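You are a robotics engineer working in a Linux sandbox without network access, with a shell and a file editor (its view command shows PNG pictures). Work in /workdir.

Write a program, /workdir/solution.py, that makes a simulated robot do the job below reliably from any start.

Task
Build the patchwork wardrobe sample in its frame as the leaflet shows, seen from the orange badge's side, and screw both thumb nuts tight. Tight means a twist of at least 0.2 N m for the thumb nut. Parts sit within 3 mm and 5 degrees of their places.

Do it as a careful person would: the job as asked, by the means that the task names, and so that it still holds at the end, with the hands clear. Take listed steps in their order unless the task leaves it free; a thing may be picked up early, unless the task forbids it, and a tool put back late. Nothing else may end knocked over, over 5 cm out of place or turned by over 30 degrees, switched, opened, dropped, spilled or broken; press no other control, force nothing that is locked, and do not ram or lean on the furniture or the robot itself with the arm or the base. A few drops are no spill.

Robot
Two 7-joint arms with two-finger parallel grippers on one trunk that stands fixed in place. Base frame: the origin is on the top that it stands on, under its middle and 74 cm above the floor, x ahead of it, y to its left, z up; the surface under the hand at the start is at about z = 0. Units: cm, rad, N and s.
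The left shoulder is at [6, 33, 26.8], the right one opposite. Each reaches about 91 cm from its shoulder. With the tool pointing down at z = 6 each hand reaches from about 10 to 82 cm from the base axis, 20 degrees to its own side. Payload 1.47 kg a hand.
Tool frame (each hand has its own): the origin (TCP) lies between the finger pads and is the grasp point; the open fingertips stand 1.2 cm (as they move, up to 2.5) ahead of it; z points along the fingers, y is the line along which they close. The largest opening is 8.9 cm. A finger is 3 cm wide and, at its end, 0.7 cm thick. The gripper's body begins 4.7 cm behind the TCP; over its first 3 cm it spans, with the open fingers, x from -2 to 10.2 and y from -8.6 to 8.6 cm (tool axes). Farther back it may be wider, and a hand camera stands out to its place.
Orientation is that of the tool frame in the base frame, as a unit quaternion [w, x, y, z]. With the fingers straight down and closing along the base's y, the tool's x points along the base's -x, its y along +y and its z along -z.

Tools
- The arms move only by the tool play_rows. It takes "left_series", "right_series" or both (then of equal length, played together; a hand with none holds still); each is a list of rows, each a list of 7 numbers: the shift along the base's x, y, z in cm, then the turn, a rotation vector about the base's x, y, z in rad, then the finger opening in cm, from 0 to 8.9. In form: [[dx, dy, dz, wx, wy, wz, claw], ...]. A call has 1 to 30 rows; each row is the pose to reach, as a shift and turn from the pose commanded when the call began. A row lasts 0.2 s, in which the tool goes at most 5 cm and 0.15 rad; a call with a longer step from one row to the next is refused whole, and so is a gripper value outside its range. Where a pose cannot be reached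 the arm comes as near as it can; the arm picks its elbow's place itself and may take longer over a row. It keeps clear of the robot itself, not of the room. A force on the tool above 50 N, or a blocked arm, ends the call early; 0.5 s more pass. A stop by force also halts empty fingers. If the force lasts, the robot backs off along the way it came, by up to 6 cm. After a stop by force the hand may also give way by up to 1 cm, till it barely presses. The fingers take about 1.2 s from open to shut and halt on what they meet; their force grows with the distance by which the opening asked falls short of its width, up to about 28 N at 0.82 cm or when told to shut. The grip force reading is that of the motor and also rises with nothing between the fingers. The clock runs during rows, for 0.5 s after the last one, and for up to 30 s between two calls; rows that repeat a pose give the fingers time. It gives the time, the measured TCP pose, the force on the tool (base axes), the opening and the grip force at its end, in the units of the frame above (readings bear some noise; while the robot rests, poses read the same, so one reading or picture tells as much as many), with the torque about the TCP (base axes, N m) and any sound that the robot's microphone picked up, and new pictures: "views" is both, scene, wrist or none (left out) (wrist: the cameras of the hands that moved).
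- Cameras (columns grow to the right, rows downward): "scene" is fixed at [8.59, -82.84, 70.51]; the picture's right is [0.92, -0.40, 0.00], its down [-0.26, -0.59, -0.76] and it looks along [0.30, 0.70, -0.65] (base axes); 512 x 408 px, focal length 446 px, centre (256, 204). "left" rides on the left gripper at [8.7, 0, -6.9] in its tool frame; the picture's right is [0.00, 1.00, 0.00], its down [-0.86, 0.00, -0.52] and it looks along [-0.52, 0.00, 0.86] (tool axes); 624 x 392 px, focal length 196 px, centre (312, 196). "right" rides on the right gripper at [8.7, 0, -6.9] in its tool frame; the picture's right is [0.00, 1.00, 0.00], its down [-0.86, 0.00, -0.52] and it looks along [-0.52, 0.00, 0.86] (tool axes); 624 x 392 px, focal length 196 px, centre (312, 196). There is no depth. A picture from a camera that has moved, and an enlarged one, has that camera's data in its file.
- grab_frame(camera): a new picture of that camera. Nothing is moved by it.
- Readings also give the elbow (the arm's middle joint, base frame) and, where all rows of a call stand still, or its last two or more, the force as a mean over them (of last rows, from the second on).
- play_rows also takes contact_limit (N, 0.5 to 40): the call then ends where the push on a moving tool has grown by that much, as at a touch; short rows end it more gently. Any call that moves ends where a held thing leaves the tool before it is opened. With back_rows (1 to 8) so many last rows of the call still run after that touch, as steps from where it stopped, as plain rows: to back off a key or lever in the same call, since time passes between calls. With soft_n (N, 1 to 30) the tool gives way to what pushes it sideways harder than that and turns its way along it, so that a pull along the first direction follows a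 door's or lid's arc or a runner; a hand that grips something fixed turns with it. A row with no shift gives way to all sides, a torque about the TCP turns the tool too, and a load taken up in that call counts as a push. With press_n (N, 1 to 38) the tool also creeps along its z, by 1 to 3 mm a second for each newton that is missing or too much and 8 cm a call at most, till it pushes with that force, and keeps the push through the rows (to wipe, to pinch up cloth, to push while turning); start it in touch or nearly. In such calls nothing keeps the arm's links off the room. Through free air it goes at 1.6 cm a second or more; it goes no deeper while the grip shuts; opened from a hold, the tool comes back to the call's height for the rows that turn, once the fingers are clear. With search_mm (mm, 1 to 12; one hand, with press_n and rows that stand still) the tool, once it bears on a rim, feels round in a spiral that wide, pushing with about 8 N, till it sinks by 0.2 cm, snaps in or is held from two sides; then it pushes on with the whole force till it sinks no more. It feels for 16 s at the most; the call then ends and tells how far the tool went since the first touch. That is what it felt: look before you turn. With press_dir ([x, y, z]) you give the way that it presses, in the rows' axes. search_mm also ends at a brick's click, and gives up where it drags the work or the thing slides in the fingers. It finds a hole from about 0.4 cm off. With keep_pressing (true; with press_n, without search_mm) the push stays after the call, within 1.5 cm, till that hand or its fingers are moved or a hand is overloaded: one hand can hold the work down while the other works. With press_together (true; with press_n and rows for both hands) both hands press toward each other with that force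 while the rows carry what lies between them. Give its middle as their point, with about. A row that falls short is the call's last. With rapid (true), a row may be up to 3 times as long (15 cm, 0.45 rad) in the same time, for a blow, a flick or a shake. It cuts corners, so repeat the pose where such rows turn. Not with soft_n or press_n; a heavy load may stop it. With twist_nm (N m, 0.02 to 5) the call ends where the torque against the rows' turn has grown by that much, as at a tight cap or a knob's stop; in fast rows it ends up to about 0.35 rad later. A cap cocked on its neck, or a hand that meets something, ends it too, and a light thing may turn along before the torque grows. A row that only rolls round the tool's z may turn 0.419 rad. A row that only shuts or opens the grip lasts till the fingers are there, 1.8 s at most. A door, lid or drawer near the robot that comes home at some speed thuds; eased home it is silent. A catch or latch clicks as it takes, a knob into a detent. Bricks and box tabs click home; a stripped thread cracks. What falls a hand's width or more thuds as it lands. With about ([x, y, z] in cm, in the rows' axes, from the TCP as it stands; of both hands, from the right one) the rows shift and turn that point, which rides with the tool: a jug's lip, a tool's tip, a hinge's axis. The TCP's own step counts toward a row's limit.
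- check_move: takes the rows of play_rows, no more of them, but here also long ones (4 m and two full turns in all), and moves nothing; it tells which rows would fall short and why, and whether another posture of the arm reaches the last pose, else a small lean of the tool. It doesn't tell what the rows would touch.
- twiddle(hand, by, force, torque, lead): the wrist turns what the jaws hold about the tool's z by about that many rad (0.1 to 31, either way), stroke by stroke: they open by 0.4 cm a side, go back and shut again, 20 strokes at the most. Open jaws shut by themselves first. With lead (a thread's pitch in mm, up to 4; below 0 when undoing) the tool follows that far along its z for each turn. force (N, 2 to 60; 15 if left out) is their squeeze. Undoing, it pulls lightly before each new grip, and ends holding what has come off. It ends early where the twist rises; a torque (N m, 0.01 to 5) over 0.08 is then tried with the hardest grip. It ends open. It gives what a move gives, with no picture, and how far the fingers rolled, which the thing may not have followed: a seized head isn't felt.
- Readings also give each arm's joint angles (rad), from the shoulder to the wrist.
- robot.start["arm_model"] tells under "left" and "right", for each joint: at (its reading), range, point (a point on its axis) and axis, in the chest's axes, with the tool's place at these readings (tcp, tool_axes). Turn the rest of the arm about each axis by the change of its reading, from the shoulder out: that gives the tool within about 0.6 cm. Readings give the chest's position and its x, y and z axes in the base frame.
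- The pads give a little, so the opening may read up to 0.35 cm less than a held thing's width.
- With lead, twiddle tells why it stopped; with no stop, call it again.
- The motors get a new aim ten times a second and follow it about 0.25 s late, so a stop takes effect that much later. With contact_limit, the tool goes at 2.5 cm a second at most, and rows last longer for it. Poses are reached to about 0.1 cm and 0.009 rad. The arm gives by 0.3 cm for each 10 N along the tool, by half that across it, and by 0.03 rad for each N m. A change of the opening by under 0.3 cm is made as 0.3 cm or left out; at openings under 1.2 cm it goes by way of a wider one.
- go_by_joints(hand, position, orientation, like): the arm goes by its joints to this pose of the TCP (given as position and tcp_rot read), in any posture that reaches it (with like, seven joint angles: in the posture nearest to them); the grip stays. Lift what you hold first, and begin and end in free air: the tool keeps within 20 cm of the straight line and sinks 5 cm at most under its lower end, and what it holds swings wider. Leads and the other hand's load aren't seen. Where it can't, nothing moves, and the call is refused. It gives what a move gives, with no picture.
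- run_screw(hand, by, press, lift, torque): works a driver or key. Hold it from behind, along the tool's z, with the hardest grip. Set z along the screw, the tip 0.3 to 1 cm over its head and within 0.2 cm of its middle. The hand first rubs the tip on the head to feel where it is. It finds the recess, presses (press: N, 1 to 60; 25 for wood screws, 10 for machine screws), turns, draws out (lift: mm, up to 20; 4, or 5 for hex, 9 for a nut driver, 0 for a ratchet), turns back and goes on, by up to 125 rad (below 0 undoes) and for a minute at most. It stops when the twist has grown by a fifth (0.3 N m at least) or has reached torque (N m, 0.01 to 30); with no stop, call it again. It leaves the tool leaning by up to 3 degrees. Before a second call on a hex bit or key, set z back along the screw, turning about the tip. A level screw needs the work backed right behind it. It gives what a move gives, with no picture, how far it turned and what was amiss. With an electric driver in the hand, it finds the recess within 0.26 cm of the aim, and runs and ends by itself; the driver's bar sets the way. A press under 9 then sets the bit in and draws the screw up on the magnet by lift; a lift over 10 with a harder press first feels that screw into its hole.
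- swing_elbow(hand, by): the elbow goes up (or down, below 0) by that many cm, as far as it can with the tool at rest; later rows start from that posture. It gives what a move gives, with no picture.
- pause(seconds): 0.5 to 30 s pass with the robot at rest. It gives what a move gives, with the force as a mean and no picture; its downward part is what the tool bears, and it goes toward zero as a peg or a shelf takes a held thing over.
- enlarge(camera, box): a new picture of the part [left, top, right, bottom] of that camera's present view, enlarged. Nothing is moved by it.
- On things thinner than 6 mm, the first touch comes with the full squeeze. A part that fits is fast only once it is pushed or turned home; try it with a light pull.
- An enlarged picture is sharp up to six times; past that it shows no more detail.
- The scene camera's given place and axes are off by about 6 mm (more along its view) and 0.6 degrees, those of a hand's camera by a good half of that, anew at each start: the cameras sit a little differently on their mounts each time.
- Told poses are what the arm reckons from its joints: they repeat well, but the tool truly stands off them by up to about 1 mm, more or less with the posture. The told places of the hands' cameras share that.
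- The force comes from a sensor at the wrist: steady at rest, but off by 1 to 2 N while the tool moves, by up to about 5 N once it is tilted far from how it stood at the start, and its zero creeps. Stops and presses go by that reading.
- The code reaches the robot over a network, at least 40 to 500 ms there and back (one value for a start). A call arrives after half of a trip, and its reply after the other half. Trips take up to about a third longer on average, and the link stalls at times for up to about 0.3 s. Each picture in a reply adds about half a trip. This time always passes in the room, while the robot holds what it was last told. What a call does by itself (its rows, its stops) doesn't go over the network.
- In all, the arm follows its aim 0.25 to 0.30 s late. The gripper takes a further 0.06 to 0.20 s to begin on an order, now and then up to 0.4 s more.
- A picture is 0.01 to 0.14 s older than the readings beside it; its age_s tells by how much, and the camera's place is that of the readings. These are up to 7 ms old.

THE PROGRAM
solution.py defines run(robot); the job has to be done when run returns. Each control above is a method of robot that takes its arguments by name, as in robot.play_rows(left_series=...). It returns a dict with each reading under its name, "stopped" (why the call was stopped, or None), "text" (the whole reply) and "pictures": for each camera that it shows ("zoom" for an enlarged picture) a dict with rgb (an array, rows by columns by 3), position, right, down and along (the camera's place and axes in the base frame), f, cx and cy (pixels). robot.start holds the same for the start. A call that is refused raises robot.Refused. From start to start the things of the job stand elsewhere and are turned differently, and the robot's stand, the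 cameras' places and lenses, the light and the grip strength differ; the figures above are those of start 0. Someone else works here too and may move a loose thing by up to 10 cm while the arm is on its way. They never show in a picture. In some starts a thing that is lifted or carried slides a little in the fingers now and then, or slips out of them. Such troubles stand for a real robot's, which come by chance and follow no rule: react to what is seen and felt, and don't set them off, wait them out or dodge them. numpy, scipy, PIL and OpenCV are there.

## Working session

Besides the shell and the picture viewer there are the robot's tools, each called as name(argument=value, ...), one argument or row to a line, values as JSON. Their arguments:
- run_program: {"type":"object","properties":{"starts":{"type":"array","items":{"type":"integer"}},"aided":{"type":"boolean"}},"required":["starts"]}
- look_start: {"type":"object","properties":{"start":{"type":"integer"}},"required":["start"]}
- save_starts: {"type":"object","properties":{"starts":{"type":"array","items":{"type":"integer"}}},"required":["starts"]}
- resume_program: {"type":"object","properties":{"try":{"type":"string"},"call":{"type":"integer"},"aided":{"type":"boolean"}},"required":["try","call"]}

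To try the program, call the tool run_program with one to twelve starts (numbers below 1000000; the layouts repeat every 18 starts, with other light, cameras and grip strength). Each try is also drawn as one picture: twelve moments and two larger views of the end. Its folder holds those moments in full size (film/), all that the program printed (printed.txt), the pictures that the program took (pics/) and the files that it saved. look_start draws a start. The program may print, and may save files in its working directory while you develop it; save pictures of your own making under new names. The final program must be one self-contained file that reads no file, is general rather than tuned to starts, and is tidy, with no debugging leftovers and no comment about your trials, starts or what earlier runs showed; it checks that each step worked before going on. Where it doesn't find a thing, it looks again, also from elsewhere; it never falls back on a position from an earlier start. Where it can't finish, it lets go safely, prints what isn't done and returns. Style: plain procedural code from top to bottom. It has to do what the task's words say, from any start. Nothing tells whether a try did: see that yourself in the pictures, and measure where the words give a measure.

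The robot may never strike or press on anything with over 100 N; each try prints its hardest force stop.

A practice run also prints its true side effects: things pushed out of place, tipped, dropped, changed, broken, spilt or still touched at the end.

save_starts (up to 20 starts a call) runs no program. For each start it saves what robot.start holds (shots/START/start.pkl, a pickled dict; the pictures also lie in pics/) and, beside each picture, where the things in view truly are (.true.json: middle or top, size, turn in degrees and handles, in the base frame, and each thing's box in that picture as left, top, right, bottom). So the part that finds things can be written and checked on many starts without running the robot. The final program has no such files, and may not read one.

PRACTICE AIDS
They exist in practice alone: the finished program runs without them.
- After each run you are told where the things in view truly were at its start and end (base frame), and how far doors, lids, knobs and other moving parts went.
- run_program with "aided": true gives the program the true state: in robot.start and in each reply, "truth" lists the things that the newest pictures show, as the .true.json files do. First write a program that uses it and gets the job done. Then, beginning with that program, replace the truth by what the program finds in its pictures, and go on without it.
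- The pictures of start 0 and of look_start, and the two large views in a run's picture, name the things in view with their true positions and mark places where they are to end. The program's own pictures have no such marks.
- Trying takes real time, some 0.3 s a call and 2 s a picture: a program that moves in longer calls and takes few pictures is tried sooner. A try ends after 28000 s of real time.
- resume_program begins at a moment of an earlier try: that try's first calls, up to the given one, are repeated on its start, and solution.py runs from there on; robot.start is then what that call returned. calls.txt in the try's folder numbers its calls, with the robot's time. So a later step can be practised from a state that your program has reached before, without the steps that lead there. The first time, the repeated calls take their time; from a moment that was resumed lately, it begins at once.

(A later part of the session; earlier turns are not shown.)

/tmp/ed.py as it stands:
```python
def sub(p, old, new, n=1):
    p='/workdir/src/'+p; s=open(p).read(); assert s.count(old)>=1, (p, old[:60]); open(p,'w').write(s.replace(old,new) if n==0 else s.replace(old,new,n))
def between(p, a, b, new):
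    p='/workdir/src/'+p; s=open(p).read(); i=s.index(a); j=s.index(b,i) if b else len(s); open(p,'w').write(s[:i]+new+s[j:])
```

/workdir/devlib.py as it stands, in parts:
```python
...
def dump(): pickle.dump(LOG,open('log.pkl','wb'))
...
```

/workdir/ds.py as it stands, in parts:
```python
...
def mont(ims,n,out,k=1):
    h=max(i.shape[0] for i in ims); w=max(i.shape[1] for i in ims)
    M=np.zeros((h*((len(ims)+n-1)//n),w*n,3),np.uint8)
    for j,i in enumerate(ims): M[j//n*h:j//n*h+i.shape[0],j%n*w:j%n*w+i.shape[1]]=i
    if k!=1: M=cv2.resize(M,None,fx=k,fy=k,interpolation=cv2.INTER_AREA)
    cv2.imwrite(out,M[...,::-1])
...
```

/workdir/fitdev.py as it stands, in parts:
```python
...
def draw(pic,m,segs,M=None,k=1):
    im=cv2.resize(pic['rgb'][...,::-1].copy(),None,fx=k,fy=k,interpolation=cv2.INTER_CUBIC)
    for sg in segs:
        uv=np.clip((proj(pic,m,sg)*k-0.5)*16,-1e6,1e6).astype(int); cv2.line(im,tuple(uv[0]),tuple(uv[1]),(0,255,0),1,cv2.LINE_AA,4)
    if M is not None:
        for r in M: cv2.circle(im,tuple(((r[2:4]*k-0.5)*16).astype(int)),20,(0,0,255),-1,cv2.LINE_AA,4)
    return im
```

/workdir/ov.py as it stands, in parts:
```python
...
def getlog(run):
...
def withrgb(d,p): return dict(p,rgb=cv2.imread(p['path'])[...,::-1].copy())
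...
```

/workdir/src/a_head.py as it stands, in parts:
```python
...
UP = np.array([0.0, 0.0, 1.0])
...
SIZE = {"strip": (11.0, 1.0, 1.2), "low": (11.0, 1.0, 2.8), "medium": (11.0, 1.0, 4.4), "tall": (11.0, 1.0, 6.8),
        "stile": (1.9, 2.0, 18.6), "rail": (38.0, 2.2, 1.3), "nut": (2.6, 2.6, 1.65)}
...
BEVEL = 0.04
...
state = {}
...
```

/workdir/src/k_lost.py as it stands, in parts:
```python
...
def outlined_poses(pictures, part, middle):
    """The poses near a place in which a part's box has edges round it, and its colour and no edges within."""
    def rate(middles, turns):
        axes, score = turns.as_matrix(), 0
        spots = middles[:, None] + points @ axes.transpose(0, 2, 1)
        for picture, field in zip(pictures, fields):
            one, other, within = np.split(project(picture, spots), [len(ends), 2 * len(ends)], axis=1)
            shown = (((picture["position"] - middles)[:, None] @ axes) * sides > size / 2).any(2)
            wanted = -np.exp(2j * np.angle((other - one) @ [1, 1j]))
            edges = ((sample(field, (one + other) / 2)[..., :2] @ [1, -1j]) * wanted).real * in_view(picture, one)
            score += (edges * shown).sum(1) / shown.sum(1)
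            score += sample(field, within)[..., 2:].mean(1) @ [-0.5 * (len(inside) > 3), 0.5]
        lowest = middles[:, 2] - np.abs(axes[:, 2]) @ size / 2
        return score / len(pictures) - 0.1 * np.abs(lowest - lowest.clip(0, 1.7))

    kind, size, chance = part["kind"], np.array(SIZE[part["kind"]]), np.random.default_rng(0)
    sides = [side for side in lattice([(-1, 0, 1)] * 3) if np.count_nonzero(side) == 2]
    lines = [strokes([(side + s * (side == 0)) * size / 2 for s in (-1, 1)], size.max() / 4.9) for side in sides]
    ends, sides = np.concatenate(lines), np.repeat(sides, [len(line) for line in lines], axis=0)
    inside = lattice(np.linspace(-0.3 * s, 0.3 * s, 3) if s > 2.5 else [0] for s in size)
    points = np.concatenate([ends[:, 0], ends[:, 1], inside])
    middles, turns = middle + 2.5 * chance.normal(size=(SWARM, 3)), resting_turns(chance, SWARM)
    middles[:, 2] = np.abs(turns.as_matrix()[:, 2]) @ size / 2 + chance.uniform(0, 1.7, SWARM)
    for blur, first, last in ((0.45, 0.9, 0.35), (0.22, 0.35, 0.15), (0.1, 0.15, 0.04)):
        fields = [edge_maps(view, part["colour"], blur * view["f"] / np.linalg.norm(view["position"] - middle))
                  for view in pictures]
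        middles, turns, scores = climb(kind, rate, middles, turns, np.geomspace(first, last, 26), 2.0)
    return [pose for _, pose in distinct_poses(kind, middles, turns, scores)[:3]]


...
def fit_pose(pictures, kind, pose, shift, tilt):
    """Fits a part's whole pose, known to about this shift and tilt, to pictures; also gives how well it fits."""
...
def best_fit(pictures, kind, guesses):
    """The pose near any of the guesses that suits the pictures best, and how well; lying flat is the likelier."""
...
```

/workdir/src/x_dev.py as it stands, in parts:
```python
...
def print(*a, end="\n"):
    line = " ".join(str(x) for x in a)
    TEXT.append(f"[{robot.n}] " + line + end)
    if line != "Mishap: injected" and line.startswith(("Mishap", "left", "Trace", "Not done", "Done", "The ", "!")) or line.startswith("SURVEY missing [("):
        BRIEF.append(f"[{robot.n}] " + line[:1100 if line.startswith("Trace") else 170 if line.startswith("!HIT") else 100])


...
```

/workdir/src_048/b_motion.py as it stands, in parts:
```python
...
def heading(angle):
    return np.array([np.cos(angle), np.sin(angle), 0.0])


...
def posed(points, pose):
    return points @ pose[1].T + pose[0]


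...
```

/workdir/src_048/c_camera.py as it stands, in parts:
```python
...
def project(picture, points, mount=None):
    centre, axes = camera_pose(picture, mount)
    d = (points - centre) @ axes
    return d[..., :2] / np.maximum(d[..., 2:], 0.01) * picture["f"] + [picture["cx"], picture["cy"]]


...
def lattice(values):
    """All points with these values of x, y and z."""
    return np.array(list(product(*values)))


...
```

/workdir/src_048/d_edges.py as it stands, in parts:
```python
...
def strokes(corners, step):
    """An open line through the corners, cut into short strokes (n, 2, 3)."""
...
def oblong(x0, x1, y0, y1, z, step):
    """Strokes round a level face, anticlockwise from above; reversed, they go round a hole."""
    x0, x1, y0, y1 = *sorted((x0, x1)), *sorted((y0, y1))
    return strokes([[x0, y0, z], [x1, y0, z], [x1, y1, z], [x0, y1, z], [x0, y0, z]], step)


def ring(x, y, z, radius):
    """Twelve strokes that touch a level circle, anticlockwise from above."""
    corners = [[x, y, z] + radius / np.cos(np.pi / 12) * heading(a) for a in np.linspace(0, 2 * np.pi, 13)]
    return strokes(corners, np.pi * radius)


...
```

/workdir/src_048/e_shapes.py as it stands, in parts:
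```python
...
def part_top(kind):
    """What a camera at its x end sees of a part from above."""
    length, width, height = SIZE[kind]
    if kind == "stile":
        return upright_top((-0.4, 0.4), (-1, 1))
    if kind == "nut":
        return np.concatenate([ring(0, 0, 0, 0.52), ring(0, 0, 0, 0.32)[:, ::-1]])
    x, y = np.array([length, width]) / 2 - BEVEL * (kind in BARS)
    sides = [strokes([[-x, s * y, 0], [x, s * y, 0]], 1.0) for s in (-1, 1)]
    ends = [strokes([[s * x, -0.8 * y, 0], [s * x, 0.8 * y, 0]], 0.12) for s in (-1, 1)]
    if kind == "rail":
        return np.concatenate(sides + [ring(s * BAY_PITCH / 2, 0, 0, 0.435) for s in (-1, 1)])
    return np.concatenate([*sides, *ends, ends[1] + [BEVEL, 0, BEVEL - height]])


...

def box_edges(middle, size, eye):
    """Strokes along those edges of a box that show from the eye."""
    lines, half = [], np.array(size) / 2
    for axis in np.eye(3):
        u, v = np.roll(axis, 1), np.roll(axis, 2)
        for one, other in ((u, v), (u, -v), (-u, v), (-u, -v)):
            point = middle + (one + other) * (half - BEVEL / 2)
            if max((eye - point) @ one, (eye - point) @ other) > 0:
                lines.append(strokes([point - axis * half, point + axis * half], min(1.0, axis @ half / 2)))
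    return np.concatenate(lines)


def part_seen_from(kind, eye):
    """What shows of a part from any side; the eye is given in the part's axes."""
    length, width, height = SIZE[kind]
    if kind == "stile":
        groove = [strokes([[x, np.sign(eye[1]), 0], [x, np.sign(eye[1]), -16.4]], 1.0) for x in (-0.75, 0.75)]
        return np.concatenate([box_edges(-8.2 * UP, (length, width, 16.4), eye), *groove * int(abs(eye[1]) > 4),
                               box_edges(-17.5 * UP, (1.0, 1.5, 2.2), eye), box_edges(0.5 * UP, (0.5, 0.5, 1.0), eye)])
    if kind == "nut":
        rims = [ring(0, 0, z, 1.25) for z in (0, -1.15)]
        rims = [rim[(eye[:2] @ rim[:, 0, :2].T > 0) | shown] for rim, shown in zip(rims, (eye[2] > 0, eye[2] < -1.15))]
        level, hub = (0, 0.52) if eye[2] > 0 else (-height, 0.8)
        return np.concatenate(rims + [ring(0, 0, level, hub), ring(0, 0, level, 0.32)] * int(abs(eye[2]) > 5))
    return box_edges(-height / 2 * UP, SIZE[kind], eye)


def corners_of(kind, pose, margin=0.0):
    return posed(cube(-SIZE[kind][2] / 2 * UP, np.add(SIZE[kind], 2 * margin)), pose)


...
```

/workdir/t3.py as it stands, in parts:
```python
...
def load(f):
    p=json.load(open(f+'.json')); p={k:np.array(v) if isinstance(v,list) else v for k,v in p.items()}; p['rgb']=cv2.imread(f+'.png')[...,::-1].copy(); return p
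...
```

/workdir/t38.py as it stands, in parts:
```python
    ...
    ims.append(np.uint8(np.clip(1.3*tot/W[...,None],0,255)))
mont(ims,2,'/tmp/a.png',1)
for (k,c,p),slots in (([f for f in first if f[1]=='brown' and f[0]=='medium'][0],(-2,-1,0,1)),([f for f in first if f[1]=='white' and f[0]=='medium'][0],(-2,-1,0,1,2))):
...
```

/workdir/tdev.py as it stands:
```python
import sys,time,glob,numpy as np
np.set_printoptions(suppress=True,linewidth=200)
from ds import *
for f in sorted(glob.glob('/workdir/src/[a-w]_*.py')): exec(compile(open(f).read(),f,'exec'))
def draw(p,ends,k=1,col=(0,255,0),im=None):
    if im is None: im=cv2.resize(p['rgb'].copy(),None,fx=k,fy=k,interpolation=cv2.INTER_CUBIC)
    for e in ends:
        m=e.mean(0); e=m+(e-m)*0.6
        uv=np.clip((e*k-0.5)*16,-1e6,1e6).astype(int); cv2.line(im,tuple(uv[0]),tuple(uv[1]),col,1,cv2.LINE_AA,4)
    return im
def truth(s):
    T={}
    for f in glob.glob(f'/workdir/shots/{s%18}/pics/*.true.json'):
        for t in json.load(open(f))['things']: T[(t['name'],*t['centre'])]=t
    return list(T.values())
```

```bash
cd /workdir; sed -n '/^def find_racks/,/^def /p;/^def map_table/,/^def open_table/p' src/f_survey.py; grep -n "^def " src/f_survey.py; cat src/c_camera.py
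```

```text
def map_table(pictures):
    """Notes the table's colour and far edge, the easel, and where the table is bare; forgets parts that have gone."""
    grid = table_grid(2 * CELL)
    state["bare"], state["table"] = bare_table(pictures, grid)
    state["easel"] = find_easel(state["bare"], grid)
    state["room"] = ndimage.distance_transform_edt(np.pad(state["bare"][1:-1, 1:-1] > 0.4, 1)) * 2 * CELL
    state["far edge"] = grid[ndimage.binary_opening(state["bare"] > 0.5, np.ones((9, 9)))][:, 0].max()
    state["free spots"] = grid[::6, ::6][state["room"][::6, ::6] > 5.0]
    for part in state["parts"]:
        corners = corners_of(part["kind"], part["pose"], -0.25)
        lowest = corners[corners[:, 2] < 0.6]
        if len(lowest) > 3 and on_map(state["bare"], np.linspace(lowest, lowest[::-1], 5).reshape(-1, 3)).mean() > 0.7:
            print("!GONE", part["kind"], part["pose"][0].round())  # DEV
            forget(part)


def find_parts(pictures, wanted, least=0.2):
    """Those of the wanted parts, each given as (kind, colour), that stand as they were laid out."""
    grid, bare, table = table_grid(CELL), state["bare"], state["table"]
    wide = np.float32(ndimage.binary_opening(bare < 0.25, np.ones((9, 9))))
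    plainly_bare = np.maximum(on_map(bare, grid.reshape(-1, 3)) - 0.5, 0).reshape(grid.shape[:2])
    choices = []
    for kind in {kind for kind, _ in wanted}:
        for (length, width), height, rest in resting_ways(kind):
            level = grid + np.float32(height * UP)
            inside = np.linspace([-0.4 * length, 0, 0], [0.4 * length, 0, 0], 9)
            if length == width:
                inside = ring(0, 0, 0, 0.3 * length)[:, 0]
            outside = oblong(-length / 2 - 1, length / 2 + 1, -width / 2 - 1.6, width / 2 + 1.6, 0, 1.0)[:, 0]
            bonus = 0.6 * dark_squares(pictures, level, table) - 0.05 if rest == "stand" else -0.5 * plainly_bare
            for score, position, angle in best_matches(edge_field(pictures, level), level, length, width, bonus):
                if not could_be_there(position):
                    continue
                points = placed(inside, position, angle)
                if rest == "rack":
                    doubt = 0.6 - on_map(wide, points).mean()
                else:
                    around_it = on_map(bare, placed(outside, position, angle)).mean()
                    doubt = max(0.55 - around_it, on_map(bare, points).mean() - 0.5)
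                odd = off_colours(pictures, kind, points, angle)
                for name in {name for k, name in wanted if k == kind}:
                    left = score - max(doubt, 0) - 0.1 * odd["stand" if rest == "stand" else name]
                    choices.append(dict(kind=kind, colour=name, position=position, angle=angle, rest=rest,
                                        face=(length, width), score=left))
                    choices[-1]["dev"] = (round(float(doubt), 2), round(float(odd[name]), 1))  # DEV
    parts, missing = [], list(wanted)
    for part in sorted(choices, key=lambda part: -part["score"]):
        name = part["kind"], part["colour"]
        if part["score"] > least and name in missing and all(apart(part, other) for other in parts):
            missing.remove(name)
            parts.append(part)
    state["choices"] = choices  # DEV
    for part in parts:
        part["pose"] = part["position"] + SIZE["stile"][2] * (part["rest"] == "stand") * UP, turn(part["angle"] * UP)
    return parts


def find_racks():
def find_racks():
    """Notes boxes round the racks, which reach as far to both sides of their panels as the table is covered."""
    """Notes boxes round the racks, which reach as far to both sides of their panels as the table is covered."""
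    distances = np.arange(0, 6 * SLOT_PITCH, 0.4)
    distances = np.arange(0, 6 * SLOT_PITCH, 0.4)
    others = [box_round(part["kind"], part["pose"]) for part in state["parts"] if part["rest"] != "rack"]
    others = [box_round(part["kind"], part["pose"]) for part in state["parts"] if part["rest"] != "rack"]
    for part in state["parts"]:
    for part in state["parts"]:
        position, (along, across, _) = part["pose"][0] * [1, 1, 0], part["pose"][1].T
        position, (along, across, _) = part["pose"][0] * [1, 1, 0], part["pose"][1].T
        if part["rest"] == "rack" and clearance(position[None], state["racks"]) > 0:
        if part["rest"] == "rack" and clearance(position[None], state["racks"]) > 0:
            slots = []
            slots = []
            for side in (-1, 1):
            for side in (-1, 1):
                lines = [np.linspace(-4 * along, 4 * along, 9) + position + side * d * across for d in distances]
                lines = [np.linspace(-4 * along, 4 * along, 9) + position + side * d * across for d in distances]
                ended = [on_map(state["bare"], line).mean() > 0.2 or clearance(line, others) < 1 for line in lines]
                ended = [on_map(state["bare"], line).mean() > 0.2 or clearance(line, others) < 1 for line in lines]
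                slots.append(side * max((distances[np.argmax(ended)] - 0.6) // SLOT_PITCH, 0))
                slots.append(side * max((distances[np.argmax(ended)] - 0.6) // SLOT_PITCH, 0))
            if np.ptp(slots) > 1:
            if np.ptp(slots) > 1:
                top = position + SLOT_PITCH * np.mean(slots) * across + RIB_TOP * UP
                top = position + SLOT_PITCH * np.mean(slots) * across + RIB_TOP * UP
                state["racks"].append((top, np.arctan2(along[1], along[0]), 5.0, SLOT_PITCH * np.ptp(slots) / 2 + 1.4))
                state["racks"].append((top, np.arctan2(along[1], along[0]), 5.0, SLOT_PITCH * np.ptp(slots) / 2 + 1.4))




15:def look_round(shift):
30:def find_badge(pictures):
45:def direction_of(points):
51:def viewpoint(hand, target, bearing, height):
64:def calibrate(hand, badge, pictures):
95:def view_of(picture, points):
105:def logarithms(rgb):
111:def seen_from_above(picture, points):
117:def edge_field(pictures, grid):
131:def face_pattern(length, width):
147:def best_matches(field, grid, length, width, bonus):
168:def face_colour(pictures, faces, percentile):
180:def off_colours(pictures, kind, points, angle):
193:def looks_bare(colours):
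198:def bare_table(pictures, grid):
210:def dark_squares(pictures, grid, table):
217:def find_easel(bare, grid):
234:def apart(one, other):
241:def resting_ways(kind):
249:def in_robot(position):
253:def could_be_there(position):
260:def table_grid(cell):
266:def on_map(field, points):
272:def open_table(points):
277:def map_table(pictures):
293:def find_parts(pictures, wanted, least=0.2):
334:def find_racks():
# ---------------------------------------------------------------- cameras

def keep_picture(hand, picture):
    picture = dict(picture, hand=hand)
    picture["told"] = np.column_stack([picture["right"], picture["down"], picture["along"]])
    return picture


def zoom_pictures(hand, points, most=6.0):
    """A list with an enlarged picture that just holds the points; empty if they are out of view."""
    position, axes = measured(hand)
    view = dict(hand=hand, position=position + axes @ CAMERA, told=axes @ CAMERA_AXES, **state["lens"][hand])
    pixels = project(view, np.reshape(points, (-1, 3)))
    low, high = np.clip(pixels.min(0), 0, [624, 392]), np.clip(pixels.max(0), 0, [624, 392])
    if (high - low).min() <= 0:
        return []
    width = int(np.clip(max(*((high - low) * [1, 624 / 392]), 624 / most), 0, 624))
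    size = np.array([width, int(width * 392 / 624)])
    corner = np.clip((low + high - size) / 2, 0, [624, 392] - size).astype(int)
    box = [int(v) for v in (*corner, *(corner + size))]
    return [keep_picture(hand, robot.enlarge(camera=hand, box=box)["pictures"]["zoom"])]


def camera_pose(picture, mount=None):
    mount = state["mount"][picture["hand"]] if mount is None else mount
    return picture["position"] + picture["told"] @ mount[:3], picture["told"] @ turn(mount[3:])


def project(picture, points, mount=None):
    centre, axes = camera_pose(picture, mount)
    d = (points - centre) @ axes
    return d[..., :2] / np.maximum(d[..., 2:], 0.01) * picture["f"] + [picture["cx"], picture["cy"]]


def on_plane(picture, pixel, height):
    """Where the ray through a pixel meets a level plane."""
    centre, axes = camera_pose(picture)
    ray = axes @ [pixel[0] - picture["cx"], pixel[1] - picture["cy"], picture["f"]]
    return centre + ray * (height - centre[2]) / ray[2]


def lattice(values):
    """All points with these values of x, y and z."""
    return np.array(list(product(*values)))


def cube(centre, size):
    """The eight corners of an upright box."""
    return centre + SIGNS * size / 2
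```

```bash
cd /workdir; grep -E "INJECT|SEARCH|Mishap: [^i]|DRAG|!PLAN|pulled|HIT|Not done|like" runs/049_start200/dev.txt | awk '{ if ($2=="like") {l=$3" "$4} else print substr($0,1,110), ($3=="SEARCH"? "L" l : "") }' | head -42; echo;  grep -E "INJECT|SEARCH|Mishap: [^i]|DRAG|!PLAN|pulled|HIT|Not done|  down" runs/049_start196/dev.txt | awk '/INJECT \(.nut/{f=1} f' | cut -c1-110 | head -36
```

```text
[242] !INJECT ('strip', 'brass') [32.  4. 15.] 
[316] ! SEARCH strip [32.8  2.   1.2] [ 0.  0. -1.] 0.92 0.0 L0.99 0
[336] !INJECT ('strip', 'brass') [43.  2. 21.] 
[410] ! SEARCH strip [46.1  1.9  2. ] [-0.26 -0.04 -0.96] 0.9 0.0 L0.99 0
[416] !PLAN ('strip', 'brass', 1) right [46.3  1.9  2.6] 3.9 set_in 646.9 
[454] !INJECT ('tall', 'white') [33.  3. 26.] 
[527] ! SEARCH tall [37.6 -0.3  2. ] [-0.  1. -0.] 0.93 0.0 L1.0 0
[567] !INJECT ('medium', 'brown') [ 36. -59.  22.] 
[639] ! SEARCH medium [ 30.6 -57.    2.8] [0.   0.01 1.  ] 0.46 0.0 L0.99 0
[652] ! SEARCH medium [ 29.3 -57.1   1.9] [ 0.  1. -0.] 0.41 0.0 L1.0 0
[665] ! SEARCH medium [ 29.2 -57.6   1.9] [-0.  1.  0.] 0.46 0.0 L1.0 0
[678] ! SEARCH medium [ 36.6 -61.8   2.5] [-0.    0.72 -0.7 ] 0.74 0.03 L0.88 0
[684] !PLAN ('tall', 'white', 0) right [41.  -0.1  2. ] 9.8 lay_down 1106.2 
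[772] ! SEARCH tall [14.   0.2  0.5] [-0.  1. -0.] 0.82 0.0 L1.0 0
[773] !PLAN ('tall', 'white', 0) right [14.   3.6  0.5] 0.6 hand_over 1237.8 
[831] ! DRAG medium right 0.0 [ 37.9 -61.9   4.4] [0.9 7.9 0. ] 4.5 [] 
[838] !  pulled [ 38.8  -53.98   3.95] [0.4, -1.7, 5.5] None 
[910] ! SEARCH medium [ 24.3 -54.7   1.4] [-0.01 -0.01  1.  ] 0.41 0.0 L1.0 0
[919] ! SEARCH medium [ 35.4 -59.    2.5] [-0.    0.72  0.69] 0.8 0.34 L0.86 0
[932] ! SEARCH medium [ 26.2 -55.8   1.4] [ 0.13 -0.99 -0.03] 0.36 0.0 L1.0 0
[945] ! SEARCH medium [ 27.8 -55.6   1.9] [-0.  1.  0.] 0.46 0.0 L1.0 0
[955] ! SEARCH medium [ 35.4 -59.    2.4] [ 0.    0.73 -0.68] 0.72 0.3 L0.9 0
[968] ! SEARCH medium [ 26.3 -55.9   1.9] [-0. -1. -0.] 0.34 0.0 L1.0 0
[978] ! SEARCH medium [ 35.4 -59.    2.4] [ 0.   -0.72 -0.69] 0.77 0.33 L0.87 0
[989] ! SEARCH medium [ 27.9 -55.    1.9] [ 0. -1.  0.] 0.47 0.0 L1.0 0
[1002] ! SEARCH medium [ 27.6 -55.9   1.4] [ 0.13 -0.9  -0.41] 0.48 0.0 L0.99 0
[1015] ! SEARCH medium [ 35.4 -59.    2.4] [ 0.   -0.73  0.68] 0.8 0.36 L0.85 0
[1016] ! DRAG medium right 0.0 [ 26.6 -55.8   4.8] [0.6 5.  0. ] 3.9 [] 
[1022] !  pulled [ 27.66 -51.23   3.93] [0.0, -1.9, 6.7] None 
[1092] ! SEARCH medium [ 28.  -50.5   1. ] [-0.01 -1.    0.  ] 0.53 0.0 L1.0 0
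[1105] ! SEARCH medium [ 28.  -50.4   0.2] [ 0.  -1.   0.1] 0.65 0.0 L1.0 0
[1118] ! SEARCH medium [ 28.  -50.4   0.2] [ 0. -1.  0.] 0.63 0.0 L1.0 0
[1119] ! DRAG medium right 0.0 [ 28.1 -50.    3.6] [0.6 5.  0. ] 3.8 ['rail'] 
[1125] !  pulled [ 28.94 -42.1    2.9 ] [0.3, -0.3, 0.7] None 
[1126] !  pulled [ 28.69 -45.1    2.82] [-0.1, 3.6, 6.4] None 
[1198] ! SEARCH medium [ 28.2 -51.3   0.7] [ 0.01 -0.99  0.16] 0.56 0.0 L1.0 0
[1211] ! SEARCH medium [ 28.2 -50.2   0. ] [-0.01  0.99 -0.15] 0.5 0.0 L1.0 0
[1224] ! SEARCH medium [ 26.5 -51.1   0.2] [ 0.   -1.   -0.06] 0.52 0.0 L1.0 0
[1237] ! SEARCH medium [ 28.3 -50.2   0.4] [-0.  1.  0.] 0.54 0.0 L1.0 0
[1250] ! SEARCH medium [ 28.2 -51.3   0.3] [0.02 1.   0.09] 0.6 0.0 L1.0 0
[1263] ! SEARCH medium [ 28.1 -50.2   0.5] [ 0. -1. -0.] 0.51 0.0 L1.0 0
[1277] ! SEARCH medium [38.7  5.   1.9] [ 0.  1. -0.] 0.42 0.0 L0.99 0

[1153] !INJECT ('nut', 'black') [ 35. -56.  14.]
[1224] ! SEARCH nut [ 42.1 -32.5   2.6] [-0.    0.99 -0.1 ] 0.38 0.0
[1236] ! SEARCH nut [ 25.7 -45.7   1.3] [ 0.  1. -0.] 0.79 0.0
[1243] Mishap: the nut is not where it was seen
[1310] ! SEARCH nut [ 42.3 -21.5   3.3] [-0.09 -0.97  0.24] 0.53 0.0
[1319] ! SEARCH nut [ 59.6 -42.7   0.8] [-0. -0.  1.] 0.82 0.0
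[1329]   down 0.05 [0.02 0.01] [-0.8, 0.6, -0.3] None
[1336]   down 0.04 [-0. -0.] [-1.2, 0.5, 0.0] stopped in row 15 (right hand): the force on the tool changed by
[1350]   down 0.03 [-0.01  0.  ] [0.8, -0.1, -0.3] None
[1356] !INJECT ('nut', 'black') [32.  2. 17.]
[1431] ! SEARCH nut [30.8  1.7  2. ] [ 0.21 -0.5  -0.84] 0.75 0.0
[1432] ! DRAG nut right 0.0 [ 25.7 -45.7   5. ] [-0. -5.  0.] -1.9 []
[1438]   down -0.14 [ 0.01 -0.03] [-0.8, 1.0, -0.2] stopped in row 11 (right hand): the force on the tool chan
[1439] !  pulled [ 25.69 -46.09   4.96] [-0.6, 0.9, -0.1] stopped in row 3 (right hand): the force on the tool
[1511] ! SEARCH nut [ 25.6 -45.7   1.3] [ 0.  1. -0.] 0.86 0.0
[1512] ! DRAG nut right 0.0 [ 25.6 -45.7   5.1] [-0. -5.  0.] -1.6 []
[1517]   down -0.16 [0.03 0.01] [-0.8, 1.4, 0.2] stopped in row 12 (right hand): the force on the tool changed
[1518] !  pulled [ 25.67 -50.8    3.08] [-0.7, 1.5, 0.3] None
[1593] ! SEARCH nut [ 42.9 -26.6   2.9] [0. 1. 0.] 0.22 0.0
[1607] ! SEARCH nut [ 25.5 -46.6   1.3] [-1. -0.  0.] 0.45 0.0
[1620] ! SEARCH nut [ 25.5 -46.8   1.2] [-1.    0.   -0.02] 0.75 0.0
[1622] ! DRAG nut left 0.0 [31.2  1.7  5.2] [-0.2 -8.   0. ] -1.6 []
[1628]   down 0.36 [-0.02 -0.02] [0.6, -0.3, -0.2] stopped in row 6 (left hand): the force on the tool changed
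[1629] !  pulled [31.11 -6.17  3.85] [0.6, 0.2, 0.6] None
[1700] ! SEARCH nut [31.  -2.7  2. ] [-0.02  0.42 -0.91] 0.74 0.0
[1701] !PLAN ('nut', 'black', 1) left [30.7 -2.7  1.3] 2.4 lay_down 3177.1
[1708]   down 0.68 [ 0.04 -0.14] [0.6, -0.8, 2.3] stopped in row 10 (left hand): the force on the tool changed
[1708] Mishap: the fingers did not get down to the nut
[1771] !PLAN ('nut', 'black', 1) left [30.7 -2.9  1.3] 2.5 lay_down 3310.0
[1778]   down 0.74 [ 0.11 -0.16] [0.1, -1.7, 2.1] stopped in row 9 (left hand): the force on the tool changed 
[1778] Mishap: the fingers did not get down to the nut
[1838] ! DRAG nut left 0.0 [31.5 -2.8  5.3] [-5.7 -5.7  0. ] -3.0 []
[1844]   down 0.06 [ 0.03 -0.02] [1.5, 0.0, -0.7] stopped in row 9 (left hand): the force on the tool changed 
[1845] !  pulled [26.09 -8.4   5.38] [2.9, 3.0, 6.6] None
[1915] ! SEARCH nut [ 42.3 -31.3   3.3] [0.17 0.94 0.31] 0.4 0.0
[1929] ! SEARCH nut [31.2 -2.5  0.4] [0. 1. 0.] 0.45 0.62
```

```bash
cd /workdir
cat > t42.py <<'EOF'
# collect nut best_fit entries that still have pictures
from ov import *
import os
out=[]
for d in sorted(glob.glob('/workdir/runs/0[2-9]*')):
    if not os.path.exists(d+'/log.pkl') or not glob.glob(d+'/pics/*.png'): continue
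    L=pickle.load(open(d+'/log.pkl','rb'))
    if not any(e['tag']=='best_fit' and e['args'][1]=='nut' for e in L): continue
    _,L=getlog(d.split('/')[-1]); txt=open(d+'/dev.txt').read().split('\n'); n=0
    for e in L:
        if e['tag']=='best_fit' and e['args'][1]=='nut':
            line=[l for l in txt if l.startswith(f"[{e['call']}] ! SEARCH")]
            out.append(dict(run=d.split('/')[-1],call=e['call'],pictures=e['pictures'],guesses=e['args'][2],state=e['state'],line=line[0] if line else '')); n+=1
    print(d,n)
pickle.dump(out,open('/workdir/nuts.pkl','wb'))
EOF
python3 t42.py; nproc; free -g | head -2; df -h /workdir | tail -1
```

```text
/workdir/runs/047_start181 1
/workdir/runs/047_start364 2
/workdir/runs/047_start366 2
/workdir/runs/047_start370 1
/workdir/runs/047_start373 8
/workdir/runs/049_start196 14
/workdir/runs/049_start202 77
2
               total        used        free      shared  buff/cache   available
Mem:               3           0           3           0           0           3
/dev/vda        252G  8.7G   73G  11% /
```

```bash
cd /workdir; cat > p1.py <<'EOF'
from ed import *
between('e_shapes.py', 'def box_edges(', 'def part_seen_from(', '''def prism(corners, top, bottom, step):
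    """Strokes along the edges of an upright prism, and for each the normals of the two faces that meet there."""
    lines, normals = [], []
    for before, here, after in zip(np.roll(corners, 1, 0), corners, np.roll(corners, -1, 0)):
        last, side = np.cross([here - before, after - here], UP)
        for heights, ends, other in ((top, after, UP), (bottom, after, -UP), ([top, bottom], here, last)):
            lines.append(strokes([here, ends] + np.reshape(heights, (-1, 1)) * UP, step))
            normals += [(side, other)] * len(lines[-1])
    return np.concatenate(lines), np.array(normals)


def edges_of(kind):
    """A part's edges and their normals: those of its box, or those of a nut's six-lobed knob and its hub."""
    length, width, height = SIZE[kind]
    if kind != "nut":
        corners = oblong(-length / 2, length / 2, -width / 2, width / 2, 0, 99)[:, 0]
        return prism(corners, 0, -height, max(SIZE[kind]) / 4.9)
    angles = (np.arange(24) + 0.5) * np.pi / 12
    knob = np.array([(1.255 + 0.095 * np.cos(6 * angle)) * heading(angle) for angle in angles])
    prisms = prism(knob, -0.03, -1.12, 0.4), prism(ring(0, 0, 0, 0.78)[:, 0], -1.2, -height, 0.5)
    return [np.concatenate(pair) for pair in zip(*prisms)]


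def nut_seen_from(eye):
    """A nut's outline against its surroundings, and the rings on the end that shows."""
    ends, normals = edges_of("nut")
    ends = ends[((normals * (eye - ends[:, :1])).sum(2) > 0).sum(1) == 1]
    sight = ends.mean(1) + np.linspace(-2, 2, 41)[:, None, None] * eye / np.linalg.norm(eye)
    radius, level = np.hypot(sight[..., 0], sight[..., 1]), sight[..., 2]
    hidden = ((radius < np.where(level > -1.08, 1.14, 0.7)) & (level < -0.07) & (level > -1.6)).any(0)
    level, hub = (0, 0.52) if eye[2] > 0 else (-SIZE["nut"][2], 0.8)
    rings = [ring(0, 0, level, hub), ring(0, 0, level, 0.32)]
    return np.concatenate([ends[~hidden]] + rings * int(abs(eye[2]) > 0.4 * np.linalg.norm(eye)))


def box_edges(middle, size, eye):
    """Strokes along those edges of a box that show from the eye."""
    lines, half = [], np.array(size) / 2
    for axis in np.eye(3):
        u, v = np.roll(axis, 1), np.roll(axis, 2)
        for one, other in ((u, v), (u, -v), (-u, v), (-u, -v)):
            point = middle + (one + other) * (half - BEVEL / 2)
            if max((eye - point) @ one, (eye - point) @ other) > 0:
                lines.append(strokes([point - axis * half, point + axis * half], min(1.0, axis @ half / 2)))
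    return np.concatenate(lines)


''')
between('e_shapes.py', '''    if kind == "nut":
        rims =''', '\n\ndef corners_of', '''    return nut_seen_from(eye) if kind == "nut" else box_edges(-height / 2 * UP, SIZE[kind], eye)
''')
sub('k_lost.py', '''            shown = (((picture["position"] - middles)[:, None] @ axes) * sides > size / 2).any(2)
''', '''            eyes = ((picture["position"] - middles)[:, None] @ axes)[:, 0]
            facing = (np.tensordot(eyes, normals, (1, 2)) > (normals * ends[:, :1]).sum(2)).sum(2)
            shown = facing == 1 if kind == "nut" else facing > 0
''')
between('k_lost.py', '    sides = [side for side in lattice', '    inside = lattice(np.linspace(-0.3', '''    ends, normals = edges_of(kind)
    ends = ends + size[2] / 2 * UP
''')
sub('k_lost.py', "in which a part's box has edges round it, and its colour and no edges within", "in which a part has edges round it, and its colour and no edges within")
EOF
cat ed.py; python3 p1.py; sed -n '/^def part_seen_from/,/^def corners_of/p' src/e_shapes.py
cat > t43.py <<'EOF'
# t43.py idx... : nut swarm + fit on logged nut searches
from ov import *
N=pickle.load(open('/workdir/nuts.pkl','rb'))
if len(sys.argv)<2:
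    for i,e in enumerate(N): print(i,e['run'][-3:],e['line'].replace('! SEARCH nut ',''),end=' | ' if i%2==0 else '\n')
ims=[]
for i in map(int,sys.argv[1:]):
    e=N[i]; state.update(e['state']); state.setdefault('racks',[]); P=[withrgb(None,p) for p in e['pictures']]; t=time.time()
    part=dict(kind='nut',colour='black'); O=outlined_poses(P,part,corners_of('nut',e['guesses'][0]).mean(0)); t1=time.time()
    F=[fit_pose(P,'nut',o,0.3,0.15) for o in O]
    pose,share=best_fit(P,'nut',e['guesses']+O)
    print(i,e['line'][-48:],'->',corners_of('nut',pose).mean(0).round(1),pose[1][:,2].round(2),round(share,2),[round(float(f[1]),2) for f in F],round(t1-t),round(time.time()-t1))
    for p in P[:3]:
        c=project(p,corners_of('nut',pose).mean(0)); r=2.2*p['f']/np.linalg.norm(p['position']-pose[0]); k=130/r
        im=draw(p,project(p,posed(part_seen_from('nut',(p['position']-pose[0])@pose[1]),pose)),k)
        ims.append(cv2.getRectSubPix(im,(260,260),tuple(map(float,c*k))))
if ims: mont(ims,6,'/tmp/a.png',1)
EOF
python3 t43.py | cut -c1-140 | awk 'NR<=22 || NR>=44'
```

```text
def sub(p, old, new, n=1):
    p='/workdir/src/'+p; s=open(p).read(); assert s.count(old)>=1, (p, old[:60]); open(p,'w').write(s.replace(old,new) if n==0 else s.replace(old,new,n))
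def between(p, a, b, new):
    p='/workdir/src/'+p; s=open(p).read(); i=s.index(a); j=s.index(b,i) if b else len(s); open(p,'w').write(s[:i]+new+s[j:])
def part_seen_from(kind, eye):
    """What shows of a part from any side; the eye is given in the part's axes."""
    length, width, height = SIZE[kind]
    if kind == "stile":
        groove = [strokes([[x, np.sign(eye[1]), 0], [x, np.sign(eye[1]), -16.4]], 1.0) for x in (-0.75, 0.75)]
        return np.concatenate([box_edges(-8.2 * UP, (length, width, 16.4), eye), *groove * int(abs(eye[1]) > 4),
                               box_edges(-17.5 * UP, (1.0, 1.5, 2.2), eye), box_edges(0.5 * UP, (0.5, 0.5, 1.0), eye)])
    return nut_seen_from(eye) if kind == "nut" else box_edges(-height / 2 * UP, SIZE[kind], eye)


def corners_of(kind, pose, margin=0.0):
0 181 [846] [17.7 44.6  0.9] [ 0. -0.  1.] 0.88 0.1 | 1 364 [724] [44.  12.4 -0.7] [ 0.  -1.  -0.1] 0.52 1.0
2 364 [737] [30.8 -6.4  0.9] [-0.  0.  1.] 0.78 0.0 | 3 366 [946] [ 19.4 -49.3   0.9] [-0.  0.  1.] 0.89 0.1
4 366 [1022] [ 19.4 -49.3   0.8] [-0.  0.  1.] 0.86 0.2 | 5 370 [729] [ 21.1 -48.4   0.8] [-0. -0.  1.] 0.86 0.1
6 373 [955] [45.8 23.3  1.3] [-0.  1. -0.] 0.47 0.0 | 7 373 [968] [ 11.8 -18.5   1.3] [ 0.  1. -0.] 0.43 0.0
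8 373 [983] [23.1 -1.   0.8] [ 0.  0. -1.] 0.0 0.0 | 9 373 [997] [ 11.8 -18.4   1.2] [ 1. -0. -0.] 0.86 0.0
10 373 [1098] [45.5 22.7  0.3] [1.   0.   0.01] 0.47 0.0 | 11 373 [1112] [24.9 -1.   0.9] [-0.  0.  1.] 0.76 0.0
12 373 [1196] [44.1 16.7 -1.3] [-0.    0.98 -0.2 ] 0.34 1.0 | 13 373 [1208] [30.5 42.6  0.9] [-0.  0.  1.] 0.82 0.0
14 196 [1224] [ 42.1 -32.5   2.6] [-0.    0.99 -0.1 ] 0.38 0.0 | 15 196 [1236] [ 25.7 -45.7   1.3] [ 0.  1. -0.] 0.79 0.0
16 196 [1310] [ 42.3 -21.5   3.3] [-0.09 -0.97  0.24] 0.53 0.0 | 17 196 [1319] [ 59.6 -42.7   0.8] [-0. -0.  1.] 0.82 0.0
18 196 [1431] [30.8  1.7  2. ] [ 0.21 -0.5  -0.84] 0.75 0.0 | 19 196 [1511] [ 25.6 -45.7   1.3] [ 0.  1. -0.] 0.86 0.0
20 196 [1593] [ 42.9 -26.6   2.9] [0. 1. 0.] 0.22 0.0 | 21 196 [1607] [ 25.5 -46.6   1.3] [-1. -0.  0.] 0.45 0.0
22 196 [1620] [ 25.5 -46.8   1.2] [-1.    0.   -0.02] 0.75 0.0 | 23 196 [1700] [31.  -2.7  2. ] [-0.02  0.42 -0.91] 0.74 0.0
24 196 [1915] [ 42.3 -31.3   3.3] [0.17 0.94 0.31] 0.4 0.0 | 25 196 [1929] [31.2 -2.5  0.4] [0. 1. 0.] 0.45 0.62
26 196 [1939] [25.8 -8.1  2. ] [ 0.05 -0.36 -0.93] 0.78 0.0 | 27 196 [2162] [ 23.1 -15.4   1.9] [ 0.28 -0.1  -0.96] 0.66 0.0
28 202 [1437] [ 42.5 -12.    2.9] [ 0.19 -0.97  0.18] 0.41 0.0 | 29 202 [1453] [14.3 25.9  0.8] [0. 0. 1.] 0.78 0.0
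30 202 [1581] [ 45.9 -21.6   0.8] [ 0.95 -0.14 -0.29] 0.36 0.0 | 31 202 [1596] [29.  -1.   0.8] [ 0.  0. -1.] 0.0 0.0
32 202 [1609] [ 30.9 -33.5   1.9] [-1. -0.  0.] 0.53 0.0 | 33 202 [1622] [ 46.7 -20.3   0.7] [-1.   -0.    0.04] 0.35 0.0
34 202 [1631] [ 42.1 -14.2   2.4] [-0.   -0.95 -0.31] 0.43 1.0 | 35 202 [1646] [37.4 14.9  0.4] [0.98 0.19 0.03] 0.38 0.0
36 202 [1659] [46.  -9.1  0.7] [-1.   -0.    0.03] 0.36 0.0 | 37 202 [1674] [41.4  5.1  1.8] [-0.97  0.24 -0.  ] 0.5 1.0
38 202 [1686] [45.6 -1.7  1.3] [-1.  0.  0.] 0.4 0.0 | 39 202 [1698] [ 46.9 -22.4   1.3] [-1.  0. -0.] 0.25 0.0
40 202 [1714] [ 5.6  1.3 -0.6] [ 0.96  0.06 -0.26] 0.41 0.0 | 41 202 [1792] [ 46.4 -17.2   0.1] [-0.14 -0.97 -0.17] 0.52 0.0
42 202 [1804] [ 31.  -33.8   1.3] [-0.  1. -0.] 0.46 0.0 | 43 202 [1817] [ 46.6 -22.9   0.1] [-0.03  0.99  0.16] 0.43 0.0
86 202 [3272] [23.   1.1  0.9] [-0.  0. -1.] 0.74 0.0 | 87 202 [3359] [ 46.6 -19.2   0.7] [-0.   -1.    0.04] 0.36 0.0
88 202 [3372] [28.4  6.6  0.9] [ 0. -0. -1.] 0.81 0.0 | 89 202 [3463] [ 46.5 -22.8   0.9] [0.98 0.12 0.18] 0.43 0.0
90 202 [3476] [23.4  0.5  0.9] [-0. -0. -1.] 0.71 0.0 | 91 202 [3563] [ 45.7 -17.9  -2.1] [-0.98 -0.02 -0.2 ] 0.37 0.0
92 202 [3576] [29.3  6.2  0.9] [-0.  0. -1.] 0.79 0.0 | 93 202 [3668] [ 46.6 -22.6   0.1] [0.98 0.09 0.15] 0.43 0.0
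94 202 [3681] [23.1  1.1  0.9] [ 0.  0. -1.] 0.74 0.0 | 95 202 [3768] [ 46.6 -19.3   0.6] [-1.   -0.    0.04] 0.36 0.0
96 202 [3782] [29.4  6.8  0.9] [ 0. -0. -1.] 0.71 0.0 | 97 202 [3873] [ 46.6 -22.7   0.4] [ 0.   -0.98  0.19] 0.36 0.0
98 202 [3886] [23.   0.7  0.9] [ 0. -0. -1.] 0.75 0.0 | 99 202 [3973] [ 46.7 -19.3   1.3] [ 0. -1.  0.] 0.36 0.0
100 202 [3987] [29.1  6.3  0.9] [ 0. -0. -1.] 0.77 0.0 | 101 202 [4078] [ 46.6 -22.4  -0.1] [-0.33 -0.93 -0.19] 0.39 0.0
102 202 [4091] [23.2  0.3  0.9] [-0. -0. -1.] 0.8 0.0 | 103 202 [4178] [ 46.7 -19.4   1.3] [-0. -1.  0.] 0.36 0.0
104 202 [4192] [29.   6.7  0.9] [ 0. -0. -1.] 0.83 0.0 | 
```

```bash
cd /workdir; python3 t43.py 0 7 18 21 32 86 16 41
```

```text
0 ARCH nut [17.7 44.6  0.9] [ 0. -0.  1.] 0.88 0.1 -> [17.7 44.6  0.9] [0. 0. 1.] 0.91 [0.54, 0.55, 0.59] 13 21
7 H nut [ 11.8 -18.5   1.3] [ 0.  1. -0.] 0.43 0.0 -> [ 11.9 -18.4   1.2] [-1.    0.09  0.  ] 0.58 [0.66, 0.33, 0.43] 13 10
18 ut [30.8  1.7  2. ] [ 0.21 -0.5  -0.84] 0.75 0.0 -> [30.7  1.7  2. ] [-0.56  0.01 -0.83] 0.76 [0.84, 0.82, 0.82] 12 29
21 H nut [ 25.5 -46.6   1.3] [-1. -0.  0.] 0.45 0.0 -> [ 25.5 -46.8   1.3] [-0.99  0.17 -0.  ] 0.76 [0.58, 0.6, 0.53] 12 9
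32 H nut [ 30.9 -33.5   1.9] [-1. -0.  0.] 0.53 0.0 -> [ 33.1 -30.4   2.4] [-0.05 -0.03  1.  ] 0.79 [0.88, 0.54, 0.58] 11 31
86 ARCH nut [23.   1.1  0.9] [-0.  0. -1.] 0.74 0.0 -> [23.   1.1  0.9] [-0. -0. -1.] 0.8 [0.84, 0.84, 0.85] 12 9
16 [ 42.3 -21.5   3.3] [-0.09 -0.97  0.24] 0.53 0.0 -> [ 42.5 -21.1   2.9] [-1.   -0.01 -0.  ] 0.25 [0.4, 0.42, 0.4] 10 21
41 [ 46.4 -17.2   0.1] [-0.14 -0.97 -0.17] 0.52 0.0 -> [ 45.8 -17.5   1.3] [ 0.03 -1.   -0.  ] 0.41 [0.4, 0.38, 0.28] 10 15
```

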